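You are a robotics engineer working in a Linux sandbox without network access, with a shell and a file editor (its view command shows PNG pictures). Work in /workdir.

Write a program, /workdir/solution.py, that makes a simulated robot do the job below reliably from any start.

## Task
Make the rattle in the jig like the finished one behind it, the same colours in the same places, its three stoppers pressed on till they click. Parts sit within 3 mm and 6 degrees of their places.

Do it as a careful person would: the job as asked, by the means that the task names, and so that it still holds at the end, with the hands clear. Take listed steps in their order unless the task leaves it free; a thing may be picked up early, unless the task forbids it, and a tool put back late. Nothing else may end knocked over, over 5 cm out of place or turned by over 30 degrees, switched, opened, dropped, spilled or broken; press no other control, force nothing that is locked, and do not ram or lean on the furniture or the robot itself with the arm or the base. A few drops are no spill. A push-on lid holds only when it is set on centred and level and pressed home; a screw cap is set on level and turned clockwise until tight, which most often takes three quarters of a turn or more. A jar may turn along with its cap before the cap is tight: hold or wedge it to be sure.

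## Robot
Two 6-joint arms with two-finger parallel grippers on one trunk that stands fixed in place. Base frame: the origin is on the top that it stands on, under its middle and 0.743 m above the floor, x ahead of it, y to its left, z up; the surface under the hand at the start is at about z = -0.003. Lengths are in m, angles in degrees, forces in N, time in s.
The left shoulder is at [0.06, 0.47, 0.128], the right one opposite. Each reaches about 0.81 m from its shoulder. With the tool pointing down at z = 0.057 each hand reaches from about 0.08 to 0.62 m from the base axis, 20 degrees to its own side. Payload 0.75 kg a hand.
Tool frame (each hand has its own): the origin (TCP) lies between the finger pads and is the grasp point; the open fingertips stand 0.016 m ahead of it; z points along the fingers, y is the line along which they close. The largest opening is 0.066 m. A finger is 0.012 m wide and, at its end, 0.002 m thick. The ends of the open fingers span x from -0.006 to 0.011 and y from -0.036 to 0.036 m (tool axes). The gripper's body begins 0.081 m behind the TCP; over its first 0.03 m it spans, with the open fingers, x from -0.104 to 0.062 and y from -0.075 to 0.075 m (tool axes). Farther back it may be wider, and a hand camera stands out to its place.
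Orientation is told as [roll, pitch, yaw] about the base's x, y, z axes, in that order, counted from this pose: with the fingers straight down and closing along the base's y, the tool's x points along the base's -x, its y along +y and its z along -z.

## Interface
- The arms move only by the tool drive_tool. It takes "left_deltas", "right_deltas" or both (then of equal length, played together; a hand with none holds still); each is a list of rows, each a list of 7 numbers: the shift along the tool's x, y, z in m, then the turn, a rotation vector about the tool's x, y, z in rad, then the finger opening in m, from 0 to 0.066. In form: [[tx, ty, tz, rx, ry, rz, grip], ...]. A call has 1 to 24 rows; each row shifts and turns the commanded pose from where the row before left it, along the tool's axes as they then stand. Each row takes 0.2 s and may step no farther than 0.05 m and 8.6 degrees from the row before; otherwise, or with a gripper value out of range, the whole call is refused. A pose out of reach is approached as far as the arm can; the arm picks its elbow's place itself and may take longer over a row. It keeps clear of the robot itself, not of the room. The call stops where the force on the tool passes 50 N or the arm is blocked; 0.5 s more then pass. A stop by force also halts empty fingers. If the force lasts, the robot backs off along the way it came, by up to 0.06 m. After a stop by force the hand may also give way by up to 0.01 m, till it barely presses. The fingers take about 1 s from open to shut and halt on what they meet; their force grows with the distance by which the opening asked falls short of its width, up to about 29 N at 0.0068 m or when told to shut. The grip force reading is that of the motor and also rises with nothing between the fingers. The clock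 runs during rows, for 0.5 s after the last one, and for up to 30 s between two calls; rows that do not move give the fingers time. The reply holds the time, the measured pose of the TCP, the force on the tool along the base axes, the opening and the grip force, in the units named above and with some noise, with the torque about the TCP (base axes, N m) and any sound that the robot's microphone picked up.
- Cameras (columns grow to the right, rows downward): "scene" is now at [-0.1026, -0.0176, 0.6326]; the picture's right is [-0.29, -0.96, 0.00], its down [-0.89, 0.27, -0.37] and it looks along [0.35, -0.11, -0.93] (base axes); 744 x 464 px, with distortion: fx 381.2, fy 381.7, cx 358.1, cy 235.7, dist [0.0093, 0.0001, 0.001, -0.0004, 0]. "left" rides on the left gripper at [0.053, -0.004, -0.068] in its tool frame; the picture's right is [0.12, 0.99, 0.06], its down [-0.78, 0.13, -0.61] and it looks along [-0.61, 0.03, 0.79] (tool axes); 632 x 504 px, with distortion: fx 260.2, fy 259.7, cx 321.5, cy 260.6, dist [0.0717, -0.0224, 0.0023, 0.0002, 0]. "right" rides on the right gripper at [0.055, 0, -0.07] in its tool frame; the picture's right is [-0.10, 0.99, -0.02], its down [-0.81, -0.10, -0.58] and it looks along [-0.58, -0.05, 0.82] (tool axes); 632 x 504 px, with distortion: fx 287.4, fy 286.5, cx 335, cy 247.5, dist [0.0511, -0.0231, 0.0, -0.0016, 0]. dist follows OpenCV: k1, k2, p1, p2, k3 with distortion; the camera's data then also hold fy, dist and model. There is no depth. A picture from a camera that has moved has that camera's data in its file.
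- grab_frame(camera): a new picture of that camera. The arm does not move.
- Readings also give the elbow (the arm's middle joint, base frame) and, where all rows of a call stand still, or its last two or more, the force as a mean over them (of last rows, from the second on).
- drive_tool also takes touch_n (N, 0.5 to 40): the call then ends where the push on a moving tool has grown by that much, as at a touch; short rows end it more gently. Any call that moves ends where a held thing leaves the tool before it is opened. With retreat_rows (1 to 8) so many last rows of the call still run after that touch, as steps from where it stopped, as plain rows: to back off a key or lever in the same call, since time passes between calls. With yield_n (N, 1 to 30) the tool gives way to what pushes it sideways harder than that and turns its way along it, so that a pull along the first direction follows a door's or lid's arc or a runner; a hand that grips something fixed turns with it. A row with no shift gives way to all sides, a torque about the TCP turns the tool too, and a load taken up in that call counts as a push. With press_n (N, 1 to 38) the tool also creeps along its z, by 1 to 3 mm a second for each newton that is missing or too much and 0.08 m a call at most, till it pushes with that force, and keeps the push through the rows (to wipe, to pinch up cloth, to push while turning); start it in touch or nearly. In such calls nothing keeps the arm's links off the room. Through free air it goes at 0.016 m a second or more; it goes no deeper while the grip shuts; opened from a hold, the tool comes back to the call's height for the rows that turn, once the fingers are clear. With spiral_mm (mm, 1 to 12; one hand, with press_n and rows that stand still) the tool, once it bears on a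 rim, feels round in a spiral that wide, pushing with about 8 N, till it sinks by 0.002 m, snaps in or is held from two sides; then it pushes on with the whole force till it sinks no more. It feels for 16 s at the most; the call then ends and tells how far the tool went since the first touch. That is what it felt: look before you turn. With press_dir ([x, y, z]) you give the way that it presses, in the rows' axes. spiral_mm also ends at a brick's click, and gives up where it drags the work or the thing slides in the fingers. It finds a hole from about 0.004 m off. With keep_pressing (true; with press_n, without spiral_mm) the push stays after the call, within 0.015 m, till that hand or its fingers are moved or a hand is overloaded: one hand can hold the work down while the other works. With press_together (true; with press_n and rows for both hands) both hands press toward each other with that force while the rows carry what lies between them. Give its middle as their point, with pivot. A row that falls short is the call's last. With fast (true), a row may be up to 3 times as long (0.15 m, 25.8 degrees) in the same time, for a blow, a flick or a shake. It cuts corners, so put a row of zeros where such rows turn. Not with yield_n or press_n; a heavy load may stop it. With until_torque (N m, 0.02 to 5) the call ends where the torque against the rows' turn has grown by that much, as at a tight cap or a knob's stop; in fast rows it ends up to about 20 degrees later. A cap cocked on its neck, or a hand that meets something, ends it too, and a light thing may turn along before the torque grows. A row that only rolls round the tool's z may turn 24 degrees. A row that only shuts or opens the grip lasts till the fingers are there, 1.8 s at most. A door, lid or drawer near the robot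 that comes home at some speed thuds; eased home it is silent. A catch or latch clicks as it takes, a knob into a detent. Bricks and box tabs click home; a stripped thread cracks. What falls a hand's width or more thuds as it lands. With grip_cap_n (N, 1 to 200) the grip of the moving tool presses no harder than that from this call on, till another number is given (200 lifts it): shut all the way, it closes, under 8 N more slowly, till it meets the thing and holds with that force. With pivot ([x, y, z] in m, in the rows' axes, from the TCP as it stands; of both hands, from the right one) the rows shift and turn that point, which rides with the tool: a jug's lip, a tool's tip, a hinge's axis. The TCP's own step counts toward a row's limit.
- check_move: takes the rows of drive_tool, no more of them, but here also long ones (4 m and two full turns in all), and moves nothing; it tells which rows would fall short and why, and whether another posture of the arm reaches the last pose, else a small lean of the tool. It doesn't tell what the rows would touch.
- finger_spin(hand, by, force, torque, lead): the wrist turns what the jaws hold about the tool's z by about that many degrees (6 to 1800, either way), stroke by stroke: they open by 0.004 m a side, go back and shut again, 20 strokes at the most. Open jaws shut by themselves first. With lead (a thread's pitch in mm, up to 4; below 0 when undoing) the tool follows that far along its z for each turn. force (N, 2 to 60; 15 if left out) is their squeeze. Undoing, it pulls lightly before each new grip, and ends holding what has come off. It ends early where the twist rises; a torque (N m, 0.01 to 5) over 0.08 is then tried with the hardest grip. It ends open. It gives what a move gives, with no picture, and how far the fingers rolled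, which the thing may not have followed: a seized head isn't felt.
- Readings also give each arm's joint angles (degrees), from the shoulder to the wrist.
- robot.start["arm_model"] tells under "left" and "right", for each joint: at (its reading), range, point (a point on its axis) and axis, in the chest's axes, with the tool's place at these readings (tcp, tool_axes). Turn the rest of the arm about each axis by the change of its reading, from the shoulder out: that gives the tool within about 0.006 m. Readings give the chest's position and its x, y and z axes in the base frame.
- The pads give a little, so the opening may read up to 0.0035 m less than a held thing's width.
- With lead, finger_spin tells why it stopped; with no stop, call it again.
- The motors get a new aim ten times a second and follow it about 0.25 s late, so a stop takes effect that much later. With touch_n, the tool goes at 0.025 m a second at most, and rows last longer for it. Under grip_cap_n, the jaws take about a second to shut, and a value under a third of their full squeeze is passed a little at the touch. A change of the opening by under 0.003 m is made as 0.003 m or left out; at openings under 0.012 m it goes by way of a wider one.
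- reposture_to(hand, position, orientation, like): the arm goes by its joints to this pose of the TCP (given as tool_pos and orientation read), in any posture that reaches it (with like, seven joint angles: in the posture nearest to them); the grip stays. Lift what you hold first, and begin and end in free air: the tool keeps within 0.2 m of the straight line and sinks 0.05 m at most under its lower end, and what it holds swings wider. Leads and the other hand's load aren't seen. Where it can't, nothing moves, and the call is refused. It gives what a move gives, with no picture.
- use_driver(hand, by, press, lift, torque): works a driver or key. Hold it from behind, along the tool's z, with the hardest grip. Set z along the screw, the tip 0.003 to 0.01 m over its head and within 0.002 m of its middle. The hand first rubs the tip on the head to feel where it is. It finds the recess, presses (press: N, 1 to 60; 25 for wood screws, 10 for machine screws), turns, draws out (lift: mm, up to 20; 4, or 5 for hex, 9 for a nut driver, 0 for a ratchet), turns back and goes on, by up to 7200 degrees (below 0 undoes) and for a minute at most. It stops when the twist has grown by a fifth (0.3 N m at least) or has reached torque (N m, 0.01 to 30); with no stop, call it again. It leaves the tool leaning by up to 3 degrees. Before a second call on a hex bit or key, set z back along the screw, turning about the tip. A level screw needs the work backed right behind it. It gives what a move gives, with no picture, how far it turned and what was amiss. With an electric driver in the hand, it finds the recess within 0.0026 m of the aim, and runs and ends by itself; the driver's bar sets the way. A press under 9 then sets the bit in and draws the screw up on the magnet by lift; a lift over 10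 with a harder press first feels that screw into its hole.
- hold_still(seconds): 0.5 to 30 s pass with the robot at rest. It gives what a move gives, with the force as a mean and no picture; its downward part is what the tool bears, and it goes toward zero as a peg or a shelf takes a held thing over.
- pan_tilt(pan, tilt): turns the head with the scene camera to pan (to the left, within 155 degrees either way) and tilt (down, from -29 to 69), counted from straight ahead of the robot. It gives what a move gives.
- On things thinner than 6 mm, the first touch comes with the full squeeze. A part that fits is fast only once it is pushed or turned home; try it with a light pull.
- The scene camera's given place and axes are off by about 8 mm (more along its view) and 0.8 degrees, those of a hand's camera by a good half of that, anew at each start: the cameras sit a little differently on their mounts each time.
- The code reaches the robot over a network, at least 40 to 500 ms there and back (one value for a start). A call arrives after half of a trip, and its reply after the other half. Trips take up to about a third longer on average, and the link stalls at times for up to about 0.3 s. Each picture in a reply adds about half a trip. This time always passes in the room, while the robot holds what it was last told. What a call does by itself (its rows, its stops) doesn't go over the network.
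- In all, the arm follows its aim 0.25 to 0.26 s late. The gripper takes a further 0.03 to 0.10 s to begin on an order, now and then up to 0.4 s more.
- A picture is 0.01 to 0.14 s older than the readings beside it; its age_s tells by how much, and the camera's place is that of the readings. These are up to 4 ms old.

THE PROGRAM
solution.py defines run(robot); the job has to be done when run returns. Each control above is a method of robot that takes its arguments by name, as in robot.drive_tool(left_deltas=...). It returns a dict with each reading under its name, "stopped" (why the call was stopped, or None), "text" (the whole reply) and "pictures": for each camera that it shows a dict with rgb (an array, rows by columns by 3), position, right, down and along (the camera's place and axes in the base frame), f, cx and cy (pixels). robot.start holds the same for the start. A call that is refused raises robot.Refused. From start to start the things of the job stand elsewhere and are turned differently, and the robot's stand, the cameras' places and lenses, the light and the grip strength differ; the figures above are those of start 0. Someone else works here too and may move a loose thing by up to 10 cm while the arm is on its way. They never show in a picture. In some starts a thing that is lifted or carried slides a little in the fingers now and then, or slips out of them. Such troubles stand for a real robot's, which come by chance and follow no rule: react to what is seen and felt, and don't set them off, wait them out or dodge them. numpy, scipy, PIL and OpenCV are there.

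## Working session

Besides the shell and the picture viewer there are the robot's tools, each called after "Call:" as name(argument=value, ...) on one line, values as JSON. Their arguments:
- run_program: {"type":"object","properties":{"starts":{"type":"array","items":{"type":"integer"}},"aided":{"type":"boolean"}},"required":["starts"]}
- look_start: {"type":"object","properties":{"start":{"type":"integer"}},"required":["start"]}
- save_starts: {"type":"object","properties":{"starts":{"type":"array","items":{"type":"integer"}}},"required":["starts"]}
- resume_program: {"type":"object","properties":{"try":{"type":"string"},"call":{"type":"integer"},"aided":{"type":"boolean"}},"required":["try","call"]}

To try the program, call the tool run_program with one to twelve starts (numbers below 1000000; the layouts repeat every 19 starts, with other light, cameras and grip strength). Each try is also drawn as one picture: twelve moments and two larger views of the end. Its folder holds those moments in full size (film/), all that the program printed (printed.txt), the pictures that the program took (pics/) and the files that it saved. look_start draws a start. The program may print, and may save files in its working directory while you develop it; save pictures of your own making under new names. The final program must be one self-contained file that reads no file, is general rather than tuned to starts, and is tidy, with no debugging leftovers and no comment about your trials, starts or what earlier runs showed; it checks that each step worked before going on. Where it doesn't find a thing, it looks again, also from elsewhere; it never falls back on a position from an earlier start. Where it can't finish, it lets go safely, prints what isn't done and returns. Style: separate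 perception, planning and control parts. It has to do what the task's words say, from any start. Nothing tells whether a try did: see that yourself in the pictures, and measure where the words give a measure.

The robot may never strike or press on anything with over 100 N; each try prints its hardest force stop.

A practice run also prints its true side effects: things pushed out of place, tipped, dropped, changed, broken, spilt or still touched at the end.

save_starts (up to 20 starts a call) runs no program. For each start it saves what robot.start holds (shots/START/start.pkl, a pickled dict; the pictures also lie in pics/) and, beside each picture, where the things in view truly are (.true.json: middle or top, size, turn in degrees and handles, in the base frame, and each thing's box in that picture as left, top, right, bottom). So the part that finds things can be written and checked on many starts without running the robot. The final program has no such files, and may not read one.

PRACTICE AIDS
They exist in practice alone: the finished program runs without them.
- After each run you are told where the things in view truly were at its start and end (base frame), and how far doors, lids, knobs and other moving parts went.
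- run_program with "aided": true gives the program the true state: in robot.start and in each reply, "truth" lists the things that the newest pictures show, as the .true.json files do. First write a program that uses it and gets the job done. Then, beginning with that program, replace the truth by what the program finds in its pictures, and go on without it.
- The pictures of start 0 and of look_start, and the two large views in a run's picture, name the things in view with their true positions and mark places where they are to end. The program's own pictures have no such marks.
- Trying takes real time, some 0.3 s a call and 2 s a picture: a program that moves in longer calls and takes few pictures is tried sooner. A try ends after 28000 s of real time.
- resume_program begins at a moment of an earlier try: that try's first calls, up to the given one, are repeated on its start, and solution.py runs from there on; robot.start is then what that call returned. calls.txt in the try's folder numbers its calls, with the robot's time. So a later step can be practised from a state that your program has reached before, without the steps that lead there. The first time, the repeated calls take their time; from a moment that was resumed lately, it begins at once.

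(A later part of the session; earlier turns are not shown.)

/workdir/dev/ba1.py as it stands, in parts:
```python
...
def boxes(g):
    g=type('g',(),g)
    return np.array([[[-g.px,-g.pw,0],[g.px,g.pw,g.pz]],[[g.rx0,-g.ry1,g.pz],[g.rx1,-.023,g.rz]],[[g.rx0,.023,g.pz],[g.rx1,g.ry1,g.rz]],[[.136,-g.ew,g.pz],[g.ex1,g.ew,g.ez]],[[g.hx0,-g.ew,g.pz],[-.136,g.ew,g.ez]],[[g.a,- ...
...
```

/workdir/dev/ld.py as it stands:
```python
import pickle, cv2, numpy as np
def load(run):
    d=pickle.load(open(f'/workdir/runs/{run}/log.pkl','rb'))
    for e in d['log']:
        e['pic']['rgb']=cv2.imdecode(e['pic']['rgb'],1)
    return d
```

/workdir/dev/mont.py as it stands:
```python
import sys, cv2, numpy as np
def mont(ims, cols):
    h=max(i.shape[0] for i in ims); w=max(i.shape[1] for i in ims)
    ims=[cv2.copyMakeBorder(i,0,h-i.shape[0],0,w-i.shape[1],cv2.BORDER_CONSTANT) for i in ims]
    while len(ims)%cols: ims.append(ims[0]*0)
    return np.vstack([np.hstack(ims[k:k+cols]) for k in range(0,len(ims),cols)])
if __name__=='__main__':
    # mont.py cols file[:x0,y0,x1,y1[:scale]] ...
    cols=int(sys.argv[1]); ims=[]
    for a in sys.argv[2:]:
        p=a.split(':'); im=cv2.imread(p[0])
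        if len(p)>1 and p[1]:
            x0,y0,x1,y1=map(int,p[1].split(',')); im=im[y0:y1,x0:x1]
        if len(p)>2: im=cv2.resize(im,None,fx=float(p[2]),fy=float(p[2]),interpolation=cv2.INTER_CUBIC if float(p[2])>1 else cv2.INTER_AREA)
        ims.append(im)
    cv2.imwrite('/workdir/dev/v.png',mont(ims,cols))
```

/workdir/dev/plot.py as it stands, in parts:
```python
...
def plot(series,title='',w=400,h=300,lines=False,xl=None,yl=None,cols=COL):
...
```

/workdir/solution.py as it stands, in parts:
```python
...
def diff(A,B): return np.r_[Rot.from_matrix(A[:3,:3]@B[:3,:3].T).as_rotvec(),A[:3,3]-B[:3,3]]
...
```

View /workdir/dev/v.png

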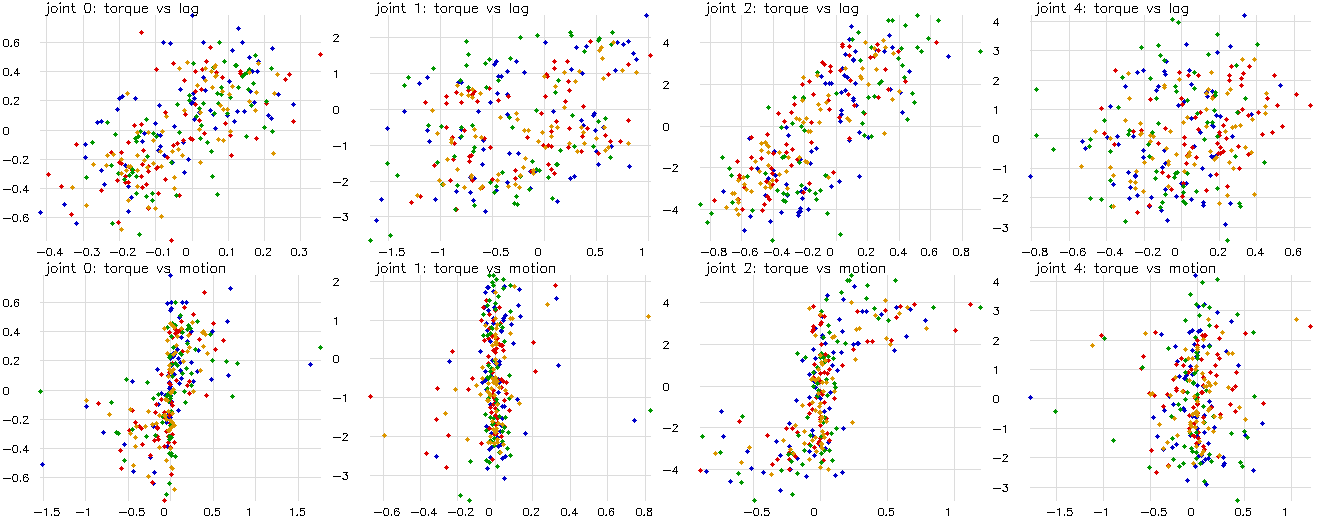

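```bash
cd /workdir
mkdir -p src; cat > src/10_geometry.py <<'EOF'
"""Assemble the rattle in the jig like the finished one behind it.

The head camera finds the jig and the loose parts. Each hand camera is calibrated against its
own fingers and against the jig, and reads the colours off the finished rattle. The parts are
then threaded layer by layer under the hand camera, and the stoppers are pressed till they click.
A part that one arm cannot both fetch and thread is passed to the other arm over the table.

Lengths are in metres and angles in radians. Poses are 4 x 4 matrices.
"""
import itertools
from dataclasses import dataclass, field

import cv2
import numpy as np
from scipy.linalg import block_diag
from scipy.spatial.transform import Rotation

# ======================================================================================
# Geometry
# ======================================================================================

MM = 1e-3
DEG = np.pi / 180
UP = np.array([0.0, 0.0, 1.0])
SIDES = ("left", "right")
FINGERS_DOWN = np.diag([-1.0, 1.0, -1.0])
invert = np.linalg.inv


def length(vectors):
    return np.linalg.norm(vectors, axis=-1)


def unit(vectors):
    return vectors / (length(vectors)[..., None] + 1e-12)


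def wrap(angle):
    return (angle + np.pi) % (2 * np.pi) - np.pi


def heading(vector):
    return np.arctan2(vector[1], vector[0])


def turn(x=0.0, y=0.0, z=0.0):
    """The rotation matrix of a rotation vector."""
    return cv2.Rodrigues(np.array([x, y, z], float))[0]


def turn_vector(rotation):
    return Rotation.from_matrix(rotation).as_rotvec()


def turn_between(a, b):
    """The shortest rotation that takes direction a to direction b."""
    axis = np.cross(a, b)
    return turn(*unit(axis) * np.arctan2(length(axis), a @ b))


def frame(rotation=np.eye(3), origin=(0.0, 0.0, 0.0)):
    pose = np.eye(4)
    pose[:3, :3], pose[:3, 3] = rotation, origin
    return pose


def twist(values):
    """A pose from three angles and three lengths."""
    return frame(turn(*values[:3]), values[3:6])


def shifted(pose, shift):
    return frame(pose[:3, :3], pose[:3, 3] + shift)


def blend(first, second, share):
    rotation = turn(*share * turn_vector(second[:3, :3] @ first[:3, :3].T)) @ first[:3, :3]
    return frame(rotation, first[:3, 3] + share * (second[:3, 3] - first[:3, 3]))


def apply(pose, points):
    return np.asarray(points) @ pose[:3, :3].T + pose[:3, 3]


def circle(radius, height=0.0, count=36):
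    angles = np.arange(count) * 2 * np.pi / count
    return np.stack([radius * np.cos(angles), radius * np.sin(angles), np.full(count, height)], 1)


def corners(box):
    """The eight corners of a box given by its lowest and highest corner."""
    return np.array(list(itertools.product(*np.transpose(box))))


def plane_grid(half_x, half_y, step, height=0.0):
    """Points of a level grid around the origin: x runs along the columns, y along the rows."""
    x, y = (np.arange(-round(half / step), round(half / step) + 1) * step for half in (half_x, half_y))
    return np.stack(np.broadcast_arrays(x[None], y[:, None], height), -1)


class Kinematics:
    """One arm as waist, shoulder, elbow and a three-joint wrist; all angles zero is straight up."""

    def __init__(self, model, chest):
        points = np.array(model["point"]) + chest
        self.shoulder = points[1]
        self.links = length(np.diff([points[1], points[3], points[5], np.add(model["tcp"], chest)], axis=0))
        self.limits = np.radians(model["range"])[[0, 1, 3, 4, 5, 6]]
        tool = frame(np.transpose(model["tool_axes"]), np.add(model["tcp"], chest))
        self.limits[1:3] += (self.inverse(tool)[1:3] - np.radians(model["at"])[[1, 3]])[:, None]

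    def skeleton(self, joints):
        """Shoulder, elbow and wrist, and the tool's pose."""
        upper = turn(z=joints[0]) @ turn(y=joints[1])
        fore = upper @ turn(y=joints[2])
        hand = fore @ turn(z=joints[3]) @ turn(y=joints[4]) @ turn(z=joints[5])
        elbow = self.shoulder + self.links[0] * upper[:, 2]
        wrist = elbow + self.links[1] * fore[:, 2]
        return np.array([self.shoulder, elbow, wrist]), frame(hand, wrist + self.links[2] * hand[:, 2])

    def forward(self, joints):
        return self.skeleton(joints)[1]

    def inverse(self, pose):
        """Joint angles with the elbow up; beyond reach the arm comes out straight."""
        upper, fore, hand = self.links
        wrist = pose[:3, 3] - hand * pose[:3, 2] - self.shoulder
        elbow = np.arccos(np.clip((wrist @ wrist - upper ** 2 - fore ** 2) / (2 * upper * fore), -1, 1))
        shoulder = (np.arctan2(length(wrist[:2]), wrist[2])
                    - np.arctan2(fore * np.sin(elbow), upper + fore * np.cos(elbow)))
        rest = (turn(z=heading(wrist)) @ turn(y=shoulder + elbow)).T @ pose[:3, :3]
        return np.array([heading(wrist), shoulder, elbow, heading(rest[:, 2]),
                         np.arccos(np.clip(rest[2, 2], -1, 1)), np.arctan2(rest[2, 1], -rest[2, 0])])

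    def slack(self, joints):
        """The least angle by which the joints stay off their limits and off awkward postures."""
        low = np.maximum(self.limits[:, 0], np.radians([-170, -90, 20, -110, 8, -180]))
        high = np.minimum(self.limits[:, 1], np.radians([170, 180, 160, 110, 180, 180]))
        return min((joints - low).min(), (high - joints).min())
EOF
cat > src/20_things.py <<'EOF'
# ======================================================================================
# The shapes of things
# ======================================================================================

# The jig's frame: x from the handle to the far pin, y toward the finished rattle, z from the
# table. The jig, the boards and the parts share one scale factor, which is measured.
PIN_X = np.array([-21.2, 44.5, 110.2]) * MM
PIN_RADIUS = 2.0 * MM
PIN_TOP = 64.0 * MM
PADDLE_TOP = 22.3 * MM
PLATE = np.array([[-160, -45.1, 0], [160, 45.1, 10.3]]) * MM
RAILS = np.array([[[-35.8, -36.1, 10.3], [125, -23, 19.1]], [[-35.8, 23, 10.3], [125, 36.1, 19.1]],
                  [[136, -22, 10.3], [149.2, 22, 19.1]], [[-150.1, -22, 10.3], [-136, 22, 19.1]]]) * MM
STICK = np.array([[[-45, -23, 10.3], [136, 23, 22.3]], [[-136, -13, 10.3], [-45, 13, 22.3]]]) * MM
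PINS = np.array([[[x - PIN_RADIUS, -PIN_RADIUS, PADDLE_TOP], [x + PIN_RADIUS, PIN_RADIUS, PIN_TOP]]
                 for x in PIN_X])
SCREWS = np.array([[x, y, 11.2] for x in (-147.4, 147.4) for y in (-35.4, 35.4)]) * MM
SCREW_RADIUS = 3.7 * MM
BOARD = np.array([[-90, -60, 0], [90, 60, 12]]) * MM
BOARD_PEGS = np.array([[x, y, 12] for x in (-60, 0, 60) for y in (-30, 30)]) * MM

# A finger in the tool's frame, with y counted outward from its gripping face.
MAX_OPENING = 0.066
TIP_Z = 16.0 * MM
TIP_FRONT = np.array([7.8 * MM, 0.0, TIP_Z])
TIP_BACK = np.array([-2.3 * MM, 0.0, TIP_Z])
TIP_OUTER = TIP_FRONT + [0.0, 1.4 * MM, 0.0]
BACK_EDGE = np.array([-0.159, 0.0, -1.0])
OUTER_EDGE = np.array([0.266, 0.260, -1.0])
BLADE = np.array([TIP_FRONT, TIP_BACK, TIP_OUTER, TIP_BACK + 0.085 * BACK_EDGE,
                  TIP_OUTER + 0.075 * OUTER_EDGE])
KNUCKLE = corners(np.array([[-10, 4, -62], [22, 36, -26]]) * MM)
EOF
cat > src/30_views.py <<'EOF'
# ======================================================================================
# Perception: pictures and edge fitting
# ======================================================================================


class View:
    """A picture with its lens; pose is the best known place of its camera."""

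    def __init__(self, name, picture):
        self.name = name
        self.rgb = np.asarray(picture["rgb"], np.float32)
        self.focal = np.array([picture["f"], picture.get("fy", picture["f"])])
        self.centre = np.array([picture["cx"], picture["cy"]])
        self.distortion = np.array(picture.get("dist", np.zeros(5)), float)
        axes = np.transpose([picture["right"], picture["down"], picture["along"]])
        self.nominal = frame(Rotation.from_matrix(axes).as_matrix(), picture["position"])
        self.pose = self.nominal
        self.hidden = np.zeros(self.rgb.shape[:2], np.uint8)
        self.joints = self.tool = self.opening = None

    def pixels(self, points):
        """Where points given in the camera's frame appear."""
        flat = np.clip(points[..., :2] / np.maximum(points[..., 2:], 1e-3), -6, 6)
        x, y = flat[..., 0], flat[..., 1]
        k1, k2, p1, p2, k3 = self.distortion
        r2 = np.minimum(x * x + y * y, 2.5)
        gain = 1 + r2 * (k1 + r2 * (k2 + r2 * k3))
        bent = [x * gain + 2 * p1 * x * y + p2 * (r2 + 2 * x * x),
                y * gain + 2 * p2 * x * y + p1 * (r2 + 2 * y * y)]
        return np.stack(bent, -1) * self.focal + self.centre

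    def project(self, points):
        """Where points given in the base frame appear."""
        return self.pixels(apply(invert(self.pose), points))

    def sample(self, pixels, image=None):
        image = self.rgb if image is None else image
        grid = np.asarray(pixels, np.float32).reshape(len(pixels), -1, 2)
        values = cv2.remap(image, grid, None, cv2.INTER_LINEAR, borderMode=cv2.BORDER_REPLICATE)
        return values.reshape(pixels.shape[:-1] + image.shape[2:])

    def shows(self, pixels):
        """Which pixels lie well inside the picture and are not hidden."""
        inside = (pixels > 4).all(-1) & (pixels < np.array(self.hidden.shape[::-1]) - 5).all(-1)
        central = length((pixels - self.centre) / self.focal) < 1.4
        return inside & central & (self.sample(pixels, self.hidden) == 0)

    def hide(self, points, margin=3):
        """Mark the picture of a convex body as of no use."""
        hull = cv2.convexHull(np.round(self.project(points)).astype(np.int32))
        cv2.fillConvexPoly(self.hidden, hull, 255)
        cv2.polylines(self.hidden, [hull], True, 255, 2 * margin + 1)

    def without(self, bodies, margin=3):
        """A copy of this view in which more convex bodies are hidden."""
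        other = object.__new__(View)
        other.__dict__.update(self.__dict__, hidden=self.hidden.copy())
        for points in bodies:
            other.hide(points, margin)
        return other


def warmth(colours):
    """Positive on wood, near zero on grey, negative on the table."""
    return (colours[..., 0] - colours[..., 2]) / (colours[..., 0] + colours[..., 2] + 20)


def brightness(colours):
    return np.log(colours.mean(-1) + 12)


def chroma(colours):
    """Red against green and green against blue: much the same in light and in shade."""
    return (colours[..., :2] - colours[..., 1:]) / (colours[..., :2] + colours[..., 1:] + 16)


def outward_normals(to_pixels, points, tangents, outward):
    """The unit normals of an outline in the picture."""
    here = to_pixels(points)
    normals = unit((to_pixels(points + 1e-4 * tangents) - here)[:, ::-1] * [-1, 1])
    return normals * np.sign(((to_pixels(points + 1e-4 * outward) - here) * normals).sum(1))[:, None]


def find_edges(view, pixels, normals, reach, inwardness):
    """Search along each normal for the step from inside to outside: its place and its strength."""
    steps = np.arange(-reach - 3, reach + 4)
    lines = pixels[:, None] + normals[:, None] * steps[:, None]
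    along = (normals[:, ::-1] * [-1, 1])[:, None]
    colours = sum(view.sample(lines + side * along) for side in (-1, 0, 1)) / 3
    level = inwardness(colours)
    level = (level[:, :-2] + level[:, 1:-1] + level[:, 2:]) / 3
    drop = level[:, :-4] - level[:, 4:]
    best = (drop * np.exp(-0.35 * (steps[3:-3] / reach) ** 2)).argmax(1)
    rows = np.arange(len(best))
    slope = length(colours[:, 2:] - colours[:, :-2])
    peak = best + 1 + slope[rows[:, None], best[:, None] + [1, 2, 3]].argmax(1)
    before, top, after = (slope[rows, peak + k] for k in (-1, 0, 1))
    fraction = np.clip(0.5 * (after - before) / np.maximum(2 * top - before - after, 1e-3), -1, 1)
    return pixels + normals * (steps[peak + 1] + fraction)[:, None], drop[rows, best]


def solve(residuals, values, mean, covariance, tolerance, rounds=3):
    """Robust least squares with a Gaussian prior: the best values and their covariance."""
    prior = invert(covariance)
    for _ in range(rounds):
        errors = residuals(values)
        slopes = np.stack([residuals(values + step) - errors for step in 1e-6 * np.eye(len(values))], 1) / 1e-6
        change = np.zeros(len(values))
        for _ in range(4):
            weighted = slopes.T / (1 + ((errors + slopes @ change) / tolerance) ** 2)
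            information = weighted @ slopes + prior
            change = -np.linalg.solve(information, weighted @ errors + prior @ (values - mean))
        values = values + change
    return values, invert(information)


@dataclass
class Fit:
    values: np.ndarray
    covariance: np.ndarray
    matched: int = 0
    tried: int = 1

    @property
    def quality(self):
        return self.matched / self.tried


def fit_outline(measure, values, mean, covariance, reaches):
    """Fit a model to edges that are sought ever closer to it.

    measure(values, reach) gives the number of edge points sought and a function that tells, for
    any values, by how many pixels the model misses those that were found.
    """
    fit = Fit(values, covariance)
    for reach in reaches:
        tried, residuals = measure(fit.values, reach)
        if tried < 8:
            return Fit(values, covariance)
        best, spread = solve(residuals, fit.values, mean, covariance, max(0.6, reach / 4), rounds=2)
        fit = Fit(best, spread, int((abs(residuals(best)) < 1.0).sum()), tried)
    return fit
EOF
cat > src/32_jig.py <<'EOF'
# ======================================================================================
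# Perception: the jig, the boards and the calibration of arms and cameras
# ======================================================================================

JIG_BOXES = np.concatenate([[PLATE], RAILS, STICK, PINS])
JIG_WARMTH = np.array([0] + [1] * 6 + [0] * 3 + [-1])  # the last entry is the table
FIRST_PIN, SCREW = 7, -2


def first_hit(boxes, eye, points):
    """The box that each ray from the eye meets first (-1: none), and at what share of its way."""
    shares = (boxes - eye) / (points - eye + 1e-12)[:, None, None]
    enter, leave = shares.min(2).max(-1), shares.max(2).min(-1)
    enter = np.where((enter < leave) & (enter > 0), enter, np.inf)
    return np.where(np.isfinite(enter.min(1)), enter.argmin(1), -1), enter.min(1)


def jig_outline(eye, focal):
    """The points of the jig's outline seen from the eye: tangents, outward ways, owners, signs."""
    pieces = []
    for owner, box in enumerate(JIG_BOXES[:5]):
        for axis, side, level in itertools.product((0, 1), repeat=3):
            along = np.arange(box[0, axis] + 2 * MM, box[1, axis] - MM, 4 * MM)
            points = np.tile([box[side, 0], box[side, 1], box[level, 2]], (len(along), 1))
            points[:, axis] = along
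            pieces.append((points, np.eye(3)[axis], np.eye(3)[1 - axis] * (2 * side - 1) + UP * (2 * level - 1), owner))
    for number, x in enumerate(PIN_X):
        across = unit(np.cross(UP, [x, 0, 0] - eye))
        axis = [x, 0, 0] + np.linspace(PADDLE_TOP + 5 * MM, PIN_TOP - 4 * MM, 18)[:, None] * UP
        pieces += [(axis + way * PIN_RADIUS, UP, way, FIRST_PIN + number) for way in (across, -across)]
    ring = circle(1.0, count=10)
    pieces += [(screw + SCREW_RADIUS * ring, np.cross(UP, ring), ring, SCREW) for screw in SCREWS]
    points, tangents, outward = (np.vstack([np.broadcast_to(piece[k], piece[0].shape) for piece in pieces])
                                 for k in range(3))
    owners = np.concatenate([np.full(len(piece[0]), piece[3]) for piece in pieces])

    across = unit(np.cross(tangents, points - eye))
    outward = across * np.sign((across * outward).sum(1))[:, None]
    pixel = outward * length(points - eye)[:, None] / focal
    inside, beside, outside = (first_hit(JIG_BOXES, eye, points + k * pixel)[0] for k in (-1.5, 0.5, 3))
    signs = np.sign(JIG_WARMTH[inside] - JIG_WARMTH[outside])
    clean = (JIG_WARMTH[beside] == JIG_WARMTH[outside]) | (owners >= FIRST_PIN)
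    seen = np.where(owners == SCREW, first_hit(JIG_BOXES, eye, points)[1] > 0.99,
                    (inside == owners) & (signs != 0) & clean)
    seen &= (length(pixel) < 1.1 * MM) | ((owners >= 0) & (owners < FIRST_PIN))
    return points[seen], tangents[seen], outward[seen], owners[seen], signs[seen]


def match_from_above(view, boxes, levels, around, span, turns, scales=(1.0,)):
    """Find a flat pattern of warm and cool boxes near a pose: how well it matches, and its pose."""
    step = 4 * MM if view.name == "scene" else 3 * MM
    half = abs(boxes[..., :2]).max((0, 1)) + 0.016
    height = boxes[0, 1, 2]
    grid = plane_grid(*half, step)
    pattern = np.full(grid.shape[:2], -0.7, np.float32)
    for box, level in zip(boxes, levels):
        pattern[((grid >= box[0]) & (grid <= box[1]))[..., :2].all(-1)] = level
    pattern = cv2.GaussianBlur(pattern, (0, 0), 0.8)
    warm = cv2.GaussianBlur(warmth(view.rgb), (0, 0), 0.8)
    warm[view.hidden > 0] = np.percentile(warm, 30)
    grid = plane_grid(*half + span, step, height)
    best = (-1.0, around)
    for angle, scale in itertools.product(turns, scales):
        pose = around @ frame(turn(z=angle) * scale)
        scores = cv2.matchTemplate(view.sample(view.project(apply(pose, grid)), warm), pattern, cv2.TM_CCOEFF_NORMED)
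        _, score, _, place = cv2.minMaxLoc(scores)
        if score > best[0]:
            offset = (np.array(place) - (np.array(scores.shape[::-1]) - 1) / 2) * step
            best = (score, pose @ frame(origin=[*offset, 0]))
    return best


class Calibration:
    """A Gaussian estimate of the joints' offsets, the cameras' mounts and the jig's pose and scale."""

    JOINTS = {"left": slice(0, 6), "right": slice(6, 12)}
    MOUNT = {"left": slice(12, 18), "right": slice(18, 24), "scene": slice(24, 30)}
    JIG = slice(30, 35)
    WOBBLE = slice(35, 41)  # what the model leaves unexplained in one picture
    PLAY = slice(41, 44)  # the stick's shift and turn between the rails

    def __init__(self, kinematics, brackets):
        self.kinematics, self.brackets = kinematics, brackets
        joints = np.radians([2.5, 0.7, 0.7, 5.0, 2.5, 3.5])
        mount = [0.8 * DEG] * 3 + [3 * MM, 3 * MM, 6 * MM]
        head = [0.8 * DEG] * 3 + [6 * MM, 6 * MM, 12 * MM]
        self.state = np.r_[np.zeros(30), 0.3, 0.0, -4 * MM, 0.0, 1.0]
        self.covariance = np.diag(np.r_[joints, joints, mount, mount, head, 0.3, 0.3, 5 * MM, 1.0, 0.05] ** 2)
        self.play = np.zeros(3)

    @property
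    def scale(self):
        return self.state[34]

    @property
    def table(self):
        return self.state[32]

    def offsets(self, side):
        return self.state[self.JOINTS[side]]

    def jig(self, values=None):
        """The jig's frame, with its scale."""
        x, y, z, yaw, scale = (self.state if values is None else values)[self.JIG]
        return frame(turn(z=yaw) * scale, [x, y, z])

    def mount(self, name, values):
        return self.brackets.get(name, np.eye(4)) @ twist(values[self.MOUNT[name]])

    def carrier(self, view, values):
        """The true pose of the tool or the head that carries a camera."""
        if view.name == "scene":
            return view.nominal
        return self.kinematics[view.name].forward(view.joints + values[self.JOINTS[view.name]])

    def place(self, view):
        """Give a view the best known poses of its camera and its tool."""
        if view.name != "scene":
            view.joints = self.kinematics[view.name].inverse(view.nominal @ invert(self.brackets[view.name]))
        view.tool = self.carrier(view, self.state)
        view.pose = view.tool @ self.mount(view.name, self.state)

    def learn_from_fingers(self, view):
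        """Correct a hand camera's mount by the outline of the open fingers."""
        edges = [(TIP_FRONT, TIP_BACK - TIP_FRONT, [0, -1, 1], 10), (TIP_BACK, 0.04 * BACK_EDGE, [-1, -1, 0], 20),
                 (TIP_OUTER, 0.018 * OUTER_EDGE, [1, 0, 1], 16)]
        one = np.concatenate([[(start + [0, view.opening / 2, 0] + share * way, way, out)
                               for share in np.linspace(0.12, 0.88, count)] for start, way, out, count in edges])
        points, tangents, outward = np.concatenate([one, one * [1, -1, 1]]).transpose(1, 0, 2)

        def to_pixels(values, some):
            return view.pixels(apply(invert(self.mount(view.name, values)), some))

        def measure(values, reach):
            found, drop = find_edges(view, to_pixels(values, points), normals, reach, lambda c: -brightness(c))
            return len(points), lambda v: ((to_pixels(v, points) - found) * normals).sum(1)[drop > 0.1]

        normals = outward_normals(lambda some: to_pixels(self.state, some), points, tangents, outward)
        light = cv2.GaussianBlur(brightness(view.rgb), (0, 0), 1.0)
        shifts = plane_grid(44, 44, 2)[..., :2].reshape(-1, 1, 2)
        rough = to_pixels(self.state, points)
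        for pixels, ways in zip(np.split(rough, 2), np.split(normals, 2)):
            contrast = view.sample(pixels + shifts + 3 * ways, light) - view.sample(pixels + shifts - 3 * ways, light)
            pixels += shifts[np.clip(contrast, -0.4, 0.4).mean(1).argmax()]
        start, _ = solve(lambda v: (to_pixels(v, points) - rough).ravel() / 10, self.state, self.state,
                         self.covariance, 10.0)
        fit = fit_outline(measure, start, self.state, self.covariance, (7, 4, 3))
        if fit.quality > 0.75:
            self.state, self.covariance = fit.values, fit.covariance
            self.place(view)
        return fit.quality > 0.75

    def learn_from_jig(self, view, rough=None):
        """Fit the jig's edges, from a rough pose if one is given; gives the stick's frame or None."""
        wobble = [0.15 * DEG] * 3 + [0.5 * MM] * 3 if view.name != "scene" else [0.2 * DEG] * 3 + [3 * MM] * 3
        mean = np.r_[self.state, np.zeros(6), self.play]
        covariance = block_diag(self.covariance, np.diag(np.r_[wobble, 0.4 * MM, 0.4 * MM, 0.2 * DEG] ** 2))

        def seen_from_camera(values):
            camera = self.carrier(view, values) @ twist(values[self.WOBBLE]) @ self.mount(view.name, values)
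            return invert(camera) @ self.jig(values)

        def stick(values):
            x, y, angle = values[self.PLAY]
            return frame(turn(z=angle), [x, y - angle * PIN_X[1], 0])

        def measure(values, reach):
            pose = seen_from_camera(values)
            outline = jig_outline(invert(pose)[:3, 3], view.focal[0])
            shown = view.shows(view.pixels(apply(pose, outline[0]))) if len(outline[0]) else []
            if sum(shown) < 40:
                return 0, None
            points, tangents, outward, owners, signs = (column[shown] for column in outline)
            normals = outward_normals(lambda some: view.pixels(apply(pose, some)), points, tangents, outward)

            def to_pixels(v):
                moved = np.where((owners >= FIRST_PIN)[:, None], apply(stick(v), points), points)
                return view.pixels(apply(seen_from_camera(v), moved))

            def inwardness(colours):
                return np.where((owners == SCREW)[:, None], 0.4 * brightness(colours), signs[:, None] * warmth(colours))

            found, drop = find_edges(view, to_pixels(values), normals, reach, inwardness)
            return len(points), lambda v: ((to_pixels(v) - found) * normals).sum(1)[drop > 0.04]

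        start = mean
        if rough is not None:
            marks = corners(RAILS[0] * [1, 0, 1] + [[0, -0.04, 0], [0, 0.04, 0]])[::2]
            target = view.project(apply(rough, marks))
            start, _ = solve(lambda v: (view.pixels(apply(seen_from_camera(v), marks)) - target).ravel() / 2,
                             mean, mean, covariance, 100.0, rounds=4)
        fit = fit_outline(measure, start, mean, covariance, (4, 3, 2) if view.name == "scene" else (10, 6, 4, 3))
        if fit.quality < 0.6 or fit.matched < 50:
            return None
        self.state, self.covariance, self.play = fit.values[:35], fit.covariance[:35, :35], fit.values[self.PLAY]
        self.place(view)
        return view.pose @ seen_from_camera(fit.values) @ stick(fit.values)

    def find_jig(self, view):
        """Search the head camera's whole picture for the jig."""
        score, pose = match_from_above(view, JIG_BOXES[:7], JIG_WARMTH, frame(origin=[0.25, 0.0, self.table]),
                                       0.4, np.arange(0, 360, 4) * DEG)
        if score < 0.6:
            return False
        self.state[[30, 31, 33]] = *pose[:2, 3], heading(pose[:, 0])
        return self.learn_from_jig(view) is not None

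    def track_jig(self, view, first=False):
        """The stick's frame in a hand camera's view, searched for if it is not where expected."""
        stick = None if first else self.learn_from_jig(view)
        if stick is None:
            span, turns = (0.07, np.arange(-16, 17, 2)) if first else (0.024, np.arange(-4, 5, 2))
            score, pose = match_from_above(view, JIG_BOXES[:7], JIG_WARMTH, self.jig(), span, turns * DEG,
                                           (0.88, 0.94, 1.0, 1.06, 1.12))
            stick = self.learn_from_jig(view, pose) if score > 0.4 else None
        return stick


def finger_bodies(view):
    """The convex pieces of both fingers, in the base frame."""
    return [apply(view.tool, (piece + [0, view.opening / 2, 0]) * [1, way, 1])
            for piece in (BLADE, KNUCKLE) for way in (1, -1)]
EOF
cat > dev/build.py <<'EOF'
import sys,glob,os
os.chdir('/workdir')
src='\n\n'.join(open(f).read() for f in sorted(glob.glob('src/*.py')))
open('dev/S.py','w').write(src)
if len(sys.argv)>1:
    extra=''.join('\n\n'+open(f'dev/{a}.py').read() for a in sys.argv[1:] if a!='final')
    open('solution.py','w').write(src+extra)
print(src.count('\n'),'lines')
EOF
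python3 dev/build.py; cat > dev/t1.py <<'EOF'
from S import *
from ld import *
from mont import mont
import time,sys,S
np.set_printoptions(linewidth=200,suppress=True,precision=1)
def rp(rep,s): return frame(Rotation.from_euler('xyz',rep[s+'_orientation'],degrees=True).as_matrix()@FINGERS_DOWN,rep[s+'_tool_pos'])
U=np.r_[[57.3]*3,[1e3]*3]
fo=S.fit_outline; last=[]
def spy(*a):
    f=fo(*a); last.append((f,a[0])); return f
S.fit_outline=spy
ims=[]
for run in sys.argv[1:]:
    d=load(run); st=pickle.load(open(f'../shots/{run.split("start")[1]}/start.pkl','rb'))
    kin={s:Kinematics(st['arm_model'][s],st['chest position']) for s in SIDES}
    cal=Calibration(kin,{s:invert(rp(st,s))@View(s,st['pictures'][s]).nominal for s in SIDES})
    t=time.time(); v=View('scene',d['log'][0]['pic']); cal.place(v); print(run,cal.find_jig(v),cal.state[30:]*[1e3,1e3,1e3,57.3,1e3],time.time()-t)
    W=[];Q=[]
    for i,e in enumerate(d['log'][1:22]):
        v=View('right',e['pic']); v.opening=e['rep']['right_opening']; cal.place(v)
        if i==0: print('fingers',cal.learn_from_fingers(v),cal.state[18:24]*U)
        v=v.without(finger_bodies(v)); r=cal.track_jig(v,i==0); f=last[-1][0]; W.append(f.values[35:41]*U); Q.append(round(f.quality*100))
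        if i==2: ims.append(np.where(v.hidden[...,None]>0,v.rgb*[1,1,1]+[50,0,0],v.rgb).clip(0,255).astype(np.uint8)[::2,::2,::-1])
    print(Q,'wobble*10',np.array(W).std(0)*10); print('off',cal.state[6:12]*57.3,'mount',cal.state[18:24]*U,'jig',cal.state[30:]*[1e3,1e3,1e3,57.3,1e3],'sd',np.sqrt(np.diag(cal.covariance))[30:]*[1e3,1e3,1e3,57.3,1e3],cal.play*1e3,time.time()-t)
    print([ (t['centre'],t['yaw'],t['size'][0]/.27,t['foot_top_z']) for t in d['truth'] if t['name']=='rattle stick'][0])
cv2.imwrite('v.png',mont(ims,4))
EOF
cd dev; python3 t1.py 007_start3 007_start19 007_start4 007_start14
```

```text
541 lines
007_start3 True [293.8 -80.6  -4.  -84.1 997. ] 0.6426165103912354
fingers True [-0.5 -0.2 -0.3 -0.5 -0.3  0.8]
[83, 88, 88, 88, 89, 91, 90, 83, 86, 82, 86, 86, 82, 91, 93, 91, 91, 92, 88, 97, 79] wobble*10 [0.5 0.6 0.5 1.9 2.2 2.3]
off [-1.  -0.4 -0.4  4.7 -0.5  2.8] mount [-0.3 -0.1 -0.2 -0.8 -0.   0.7] jig [275.4 -72.9  -0.5 -84.2 962.2] sd [4.4 2.6 1.  0.6 1.7] [-0.   0.1 -0.9] 3.257805109024048
([0.273, -0.077, 0.033], -84.0, 0.9740740740740741, [0.007, 0.06])
007_start19 True [ 239.3  -75.8   -3.8  -85.8 1010.3] 0.42502737045288086
fingers True [ -0.    0.1  -0.3  -1.6   2.6 -10.2]
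[93, 92, 91, 89, 87, 89, 92, 94, 89, 82, 82, 87, 94, 91, 94, 87, 93, 92, 78, 96, 92] wobble*10 [0.9 0.9 0.5 5.  4.3 2.4]
off [ 2.3  0.6  0.4 -6.7 -1.5  1.8] mount [ -0.2  -0.1  -0.2  -1.2   2.3 -10.8] jig [235.7 -79.3  -4.3 -86.1 996.2] sd [4.5 2.2 0.9 0.7 1.8] [ 0.7 -0.4  1.9] 2.894274950027466
([0.232, -0.073, 0.034], -86.0, 1.0074074074074073, [0.007, 0.061])
007_start4 True [270.1  -9.   -4.8 -89.2 943.2] 0.4266798496246338
fingers True [ 0.3 -1.1 -0.2 -3.5  3.1 -6.6]
[85, 82, 76, 88, 76, 91, 84, 86, 77, 81, 79, 79, 70, 87, 73, 85, 75, 80, 73, 87, 75] wobble*10 [0.7 0.6 0.4 3.4 1.8 3.1]
off [ 1.  -0.  -0.3 -3.3 -2.7  4.2] mount [-0.3 -0.2 -0.1 -5.   2.3 -7. ] jig [264.7  -7.1  -5.7 -89.1 930.6] sd [5.3 2.5 1.2 0.7 1.8] [-0.   0.  -4.9] 2.9990475177764893
([0.253, -0.004, 0.025], -89.0, 0.9481481481481481, [0.0, 0.051])
007_start14 True [ 292.7  -84.7   -3.9  -84.6 1009.4] 0.4324667453765869
fingers True [ 0.4  0.   0.1  1.5  0.  -1.7]
[85, 78, 88, 78, 93, 94, 88, 96, 92, 77, 86, 91, 89, 86, 90, 97, 77, 82, 70, 97, 93] wobble*10 [0.5 0.7 0.5 2.6 2.4 1.7]
off [ 1.5  0.2 -0.  -1.7 -1.2  3.3] mount [ 0.3 -0.2  0.1  1.8 -0.2 -1.8] jig [ 284.3  -72.9   -1.6  -85.4 1010.7] sd [4.3 2.6 1.  0.6 1.7] [ 0.2 -0.5 -0.5] 2.9226415157318115
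([0.286, -0.074, 0.036], -86.0, 1.0222222222222221, [0.008, 0.063])
```

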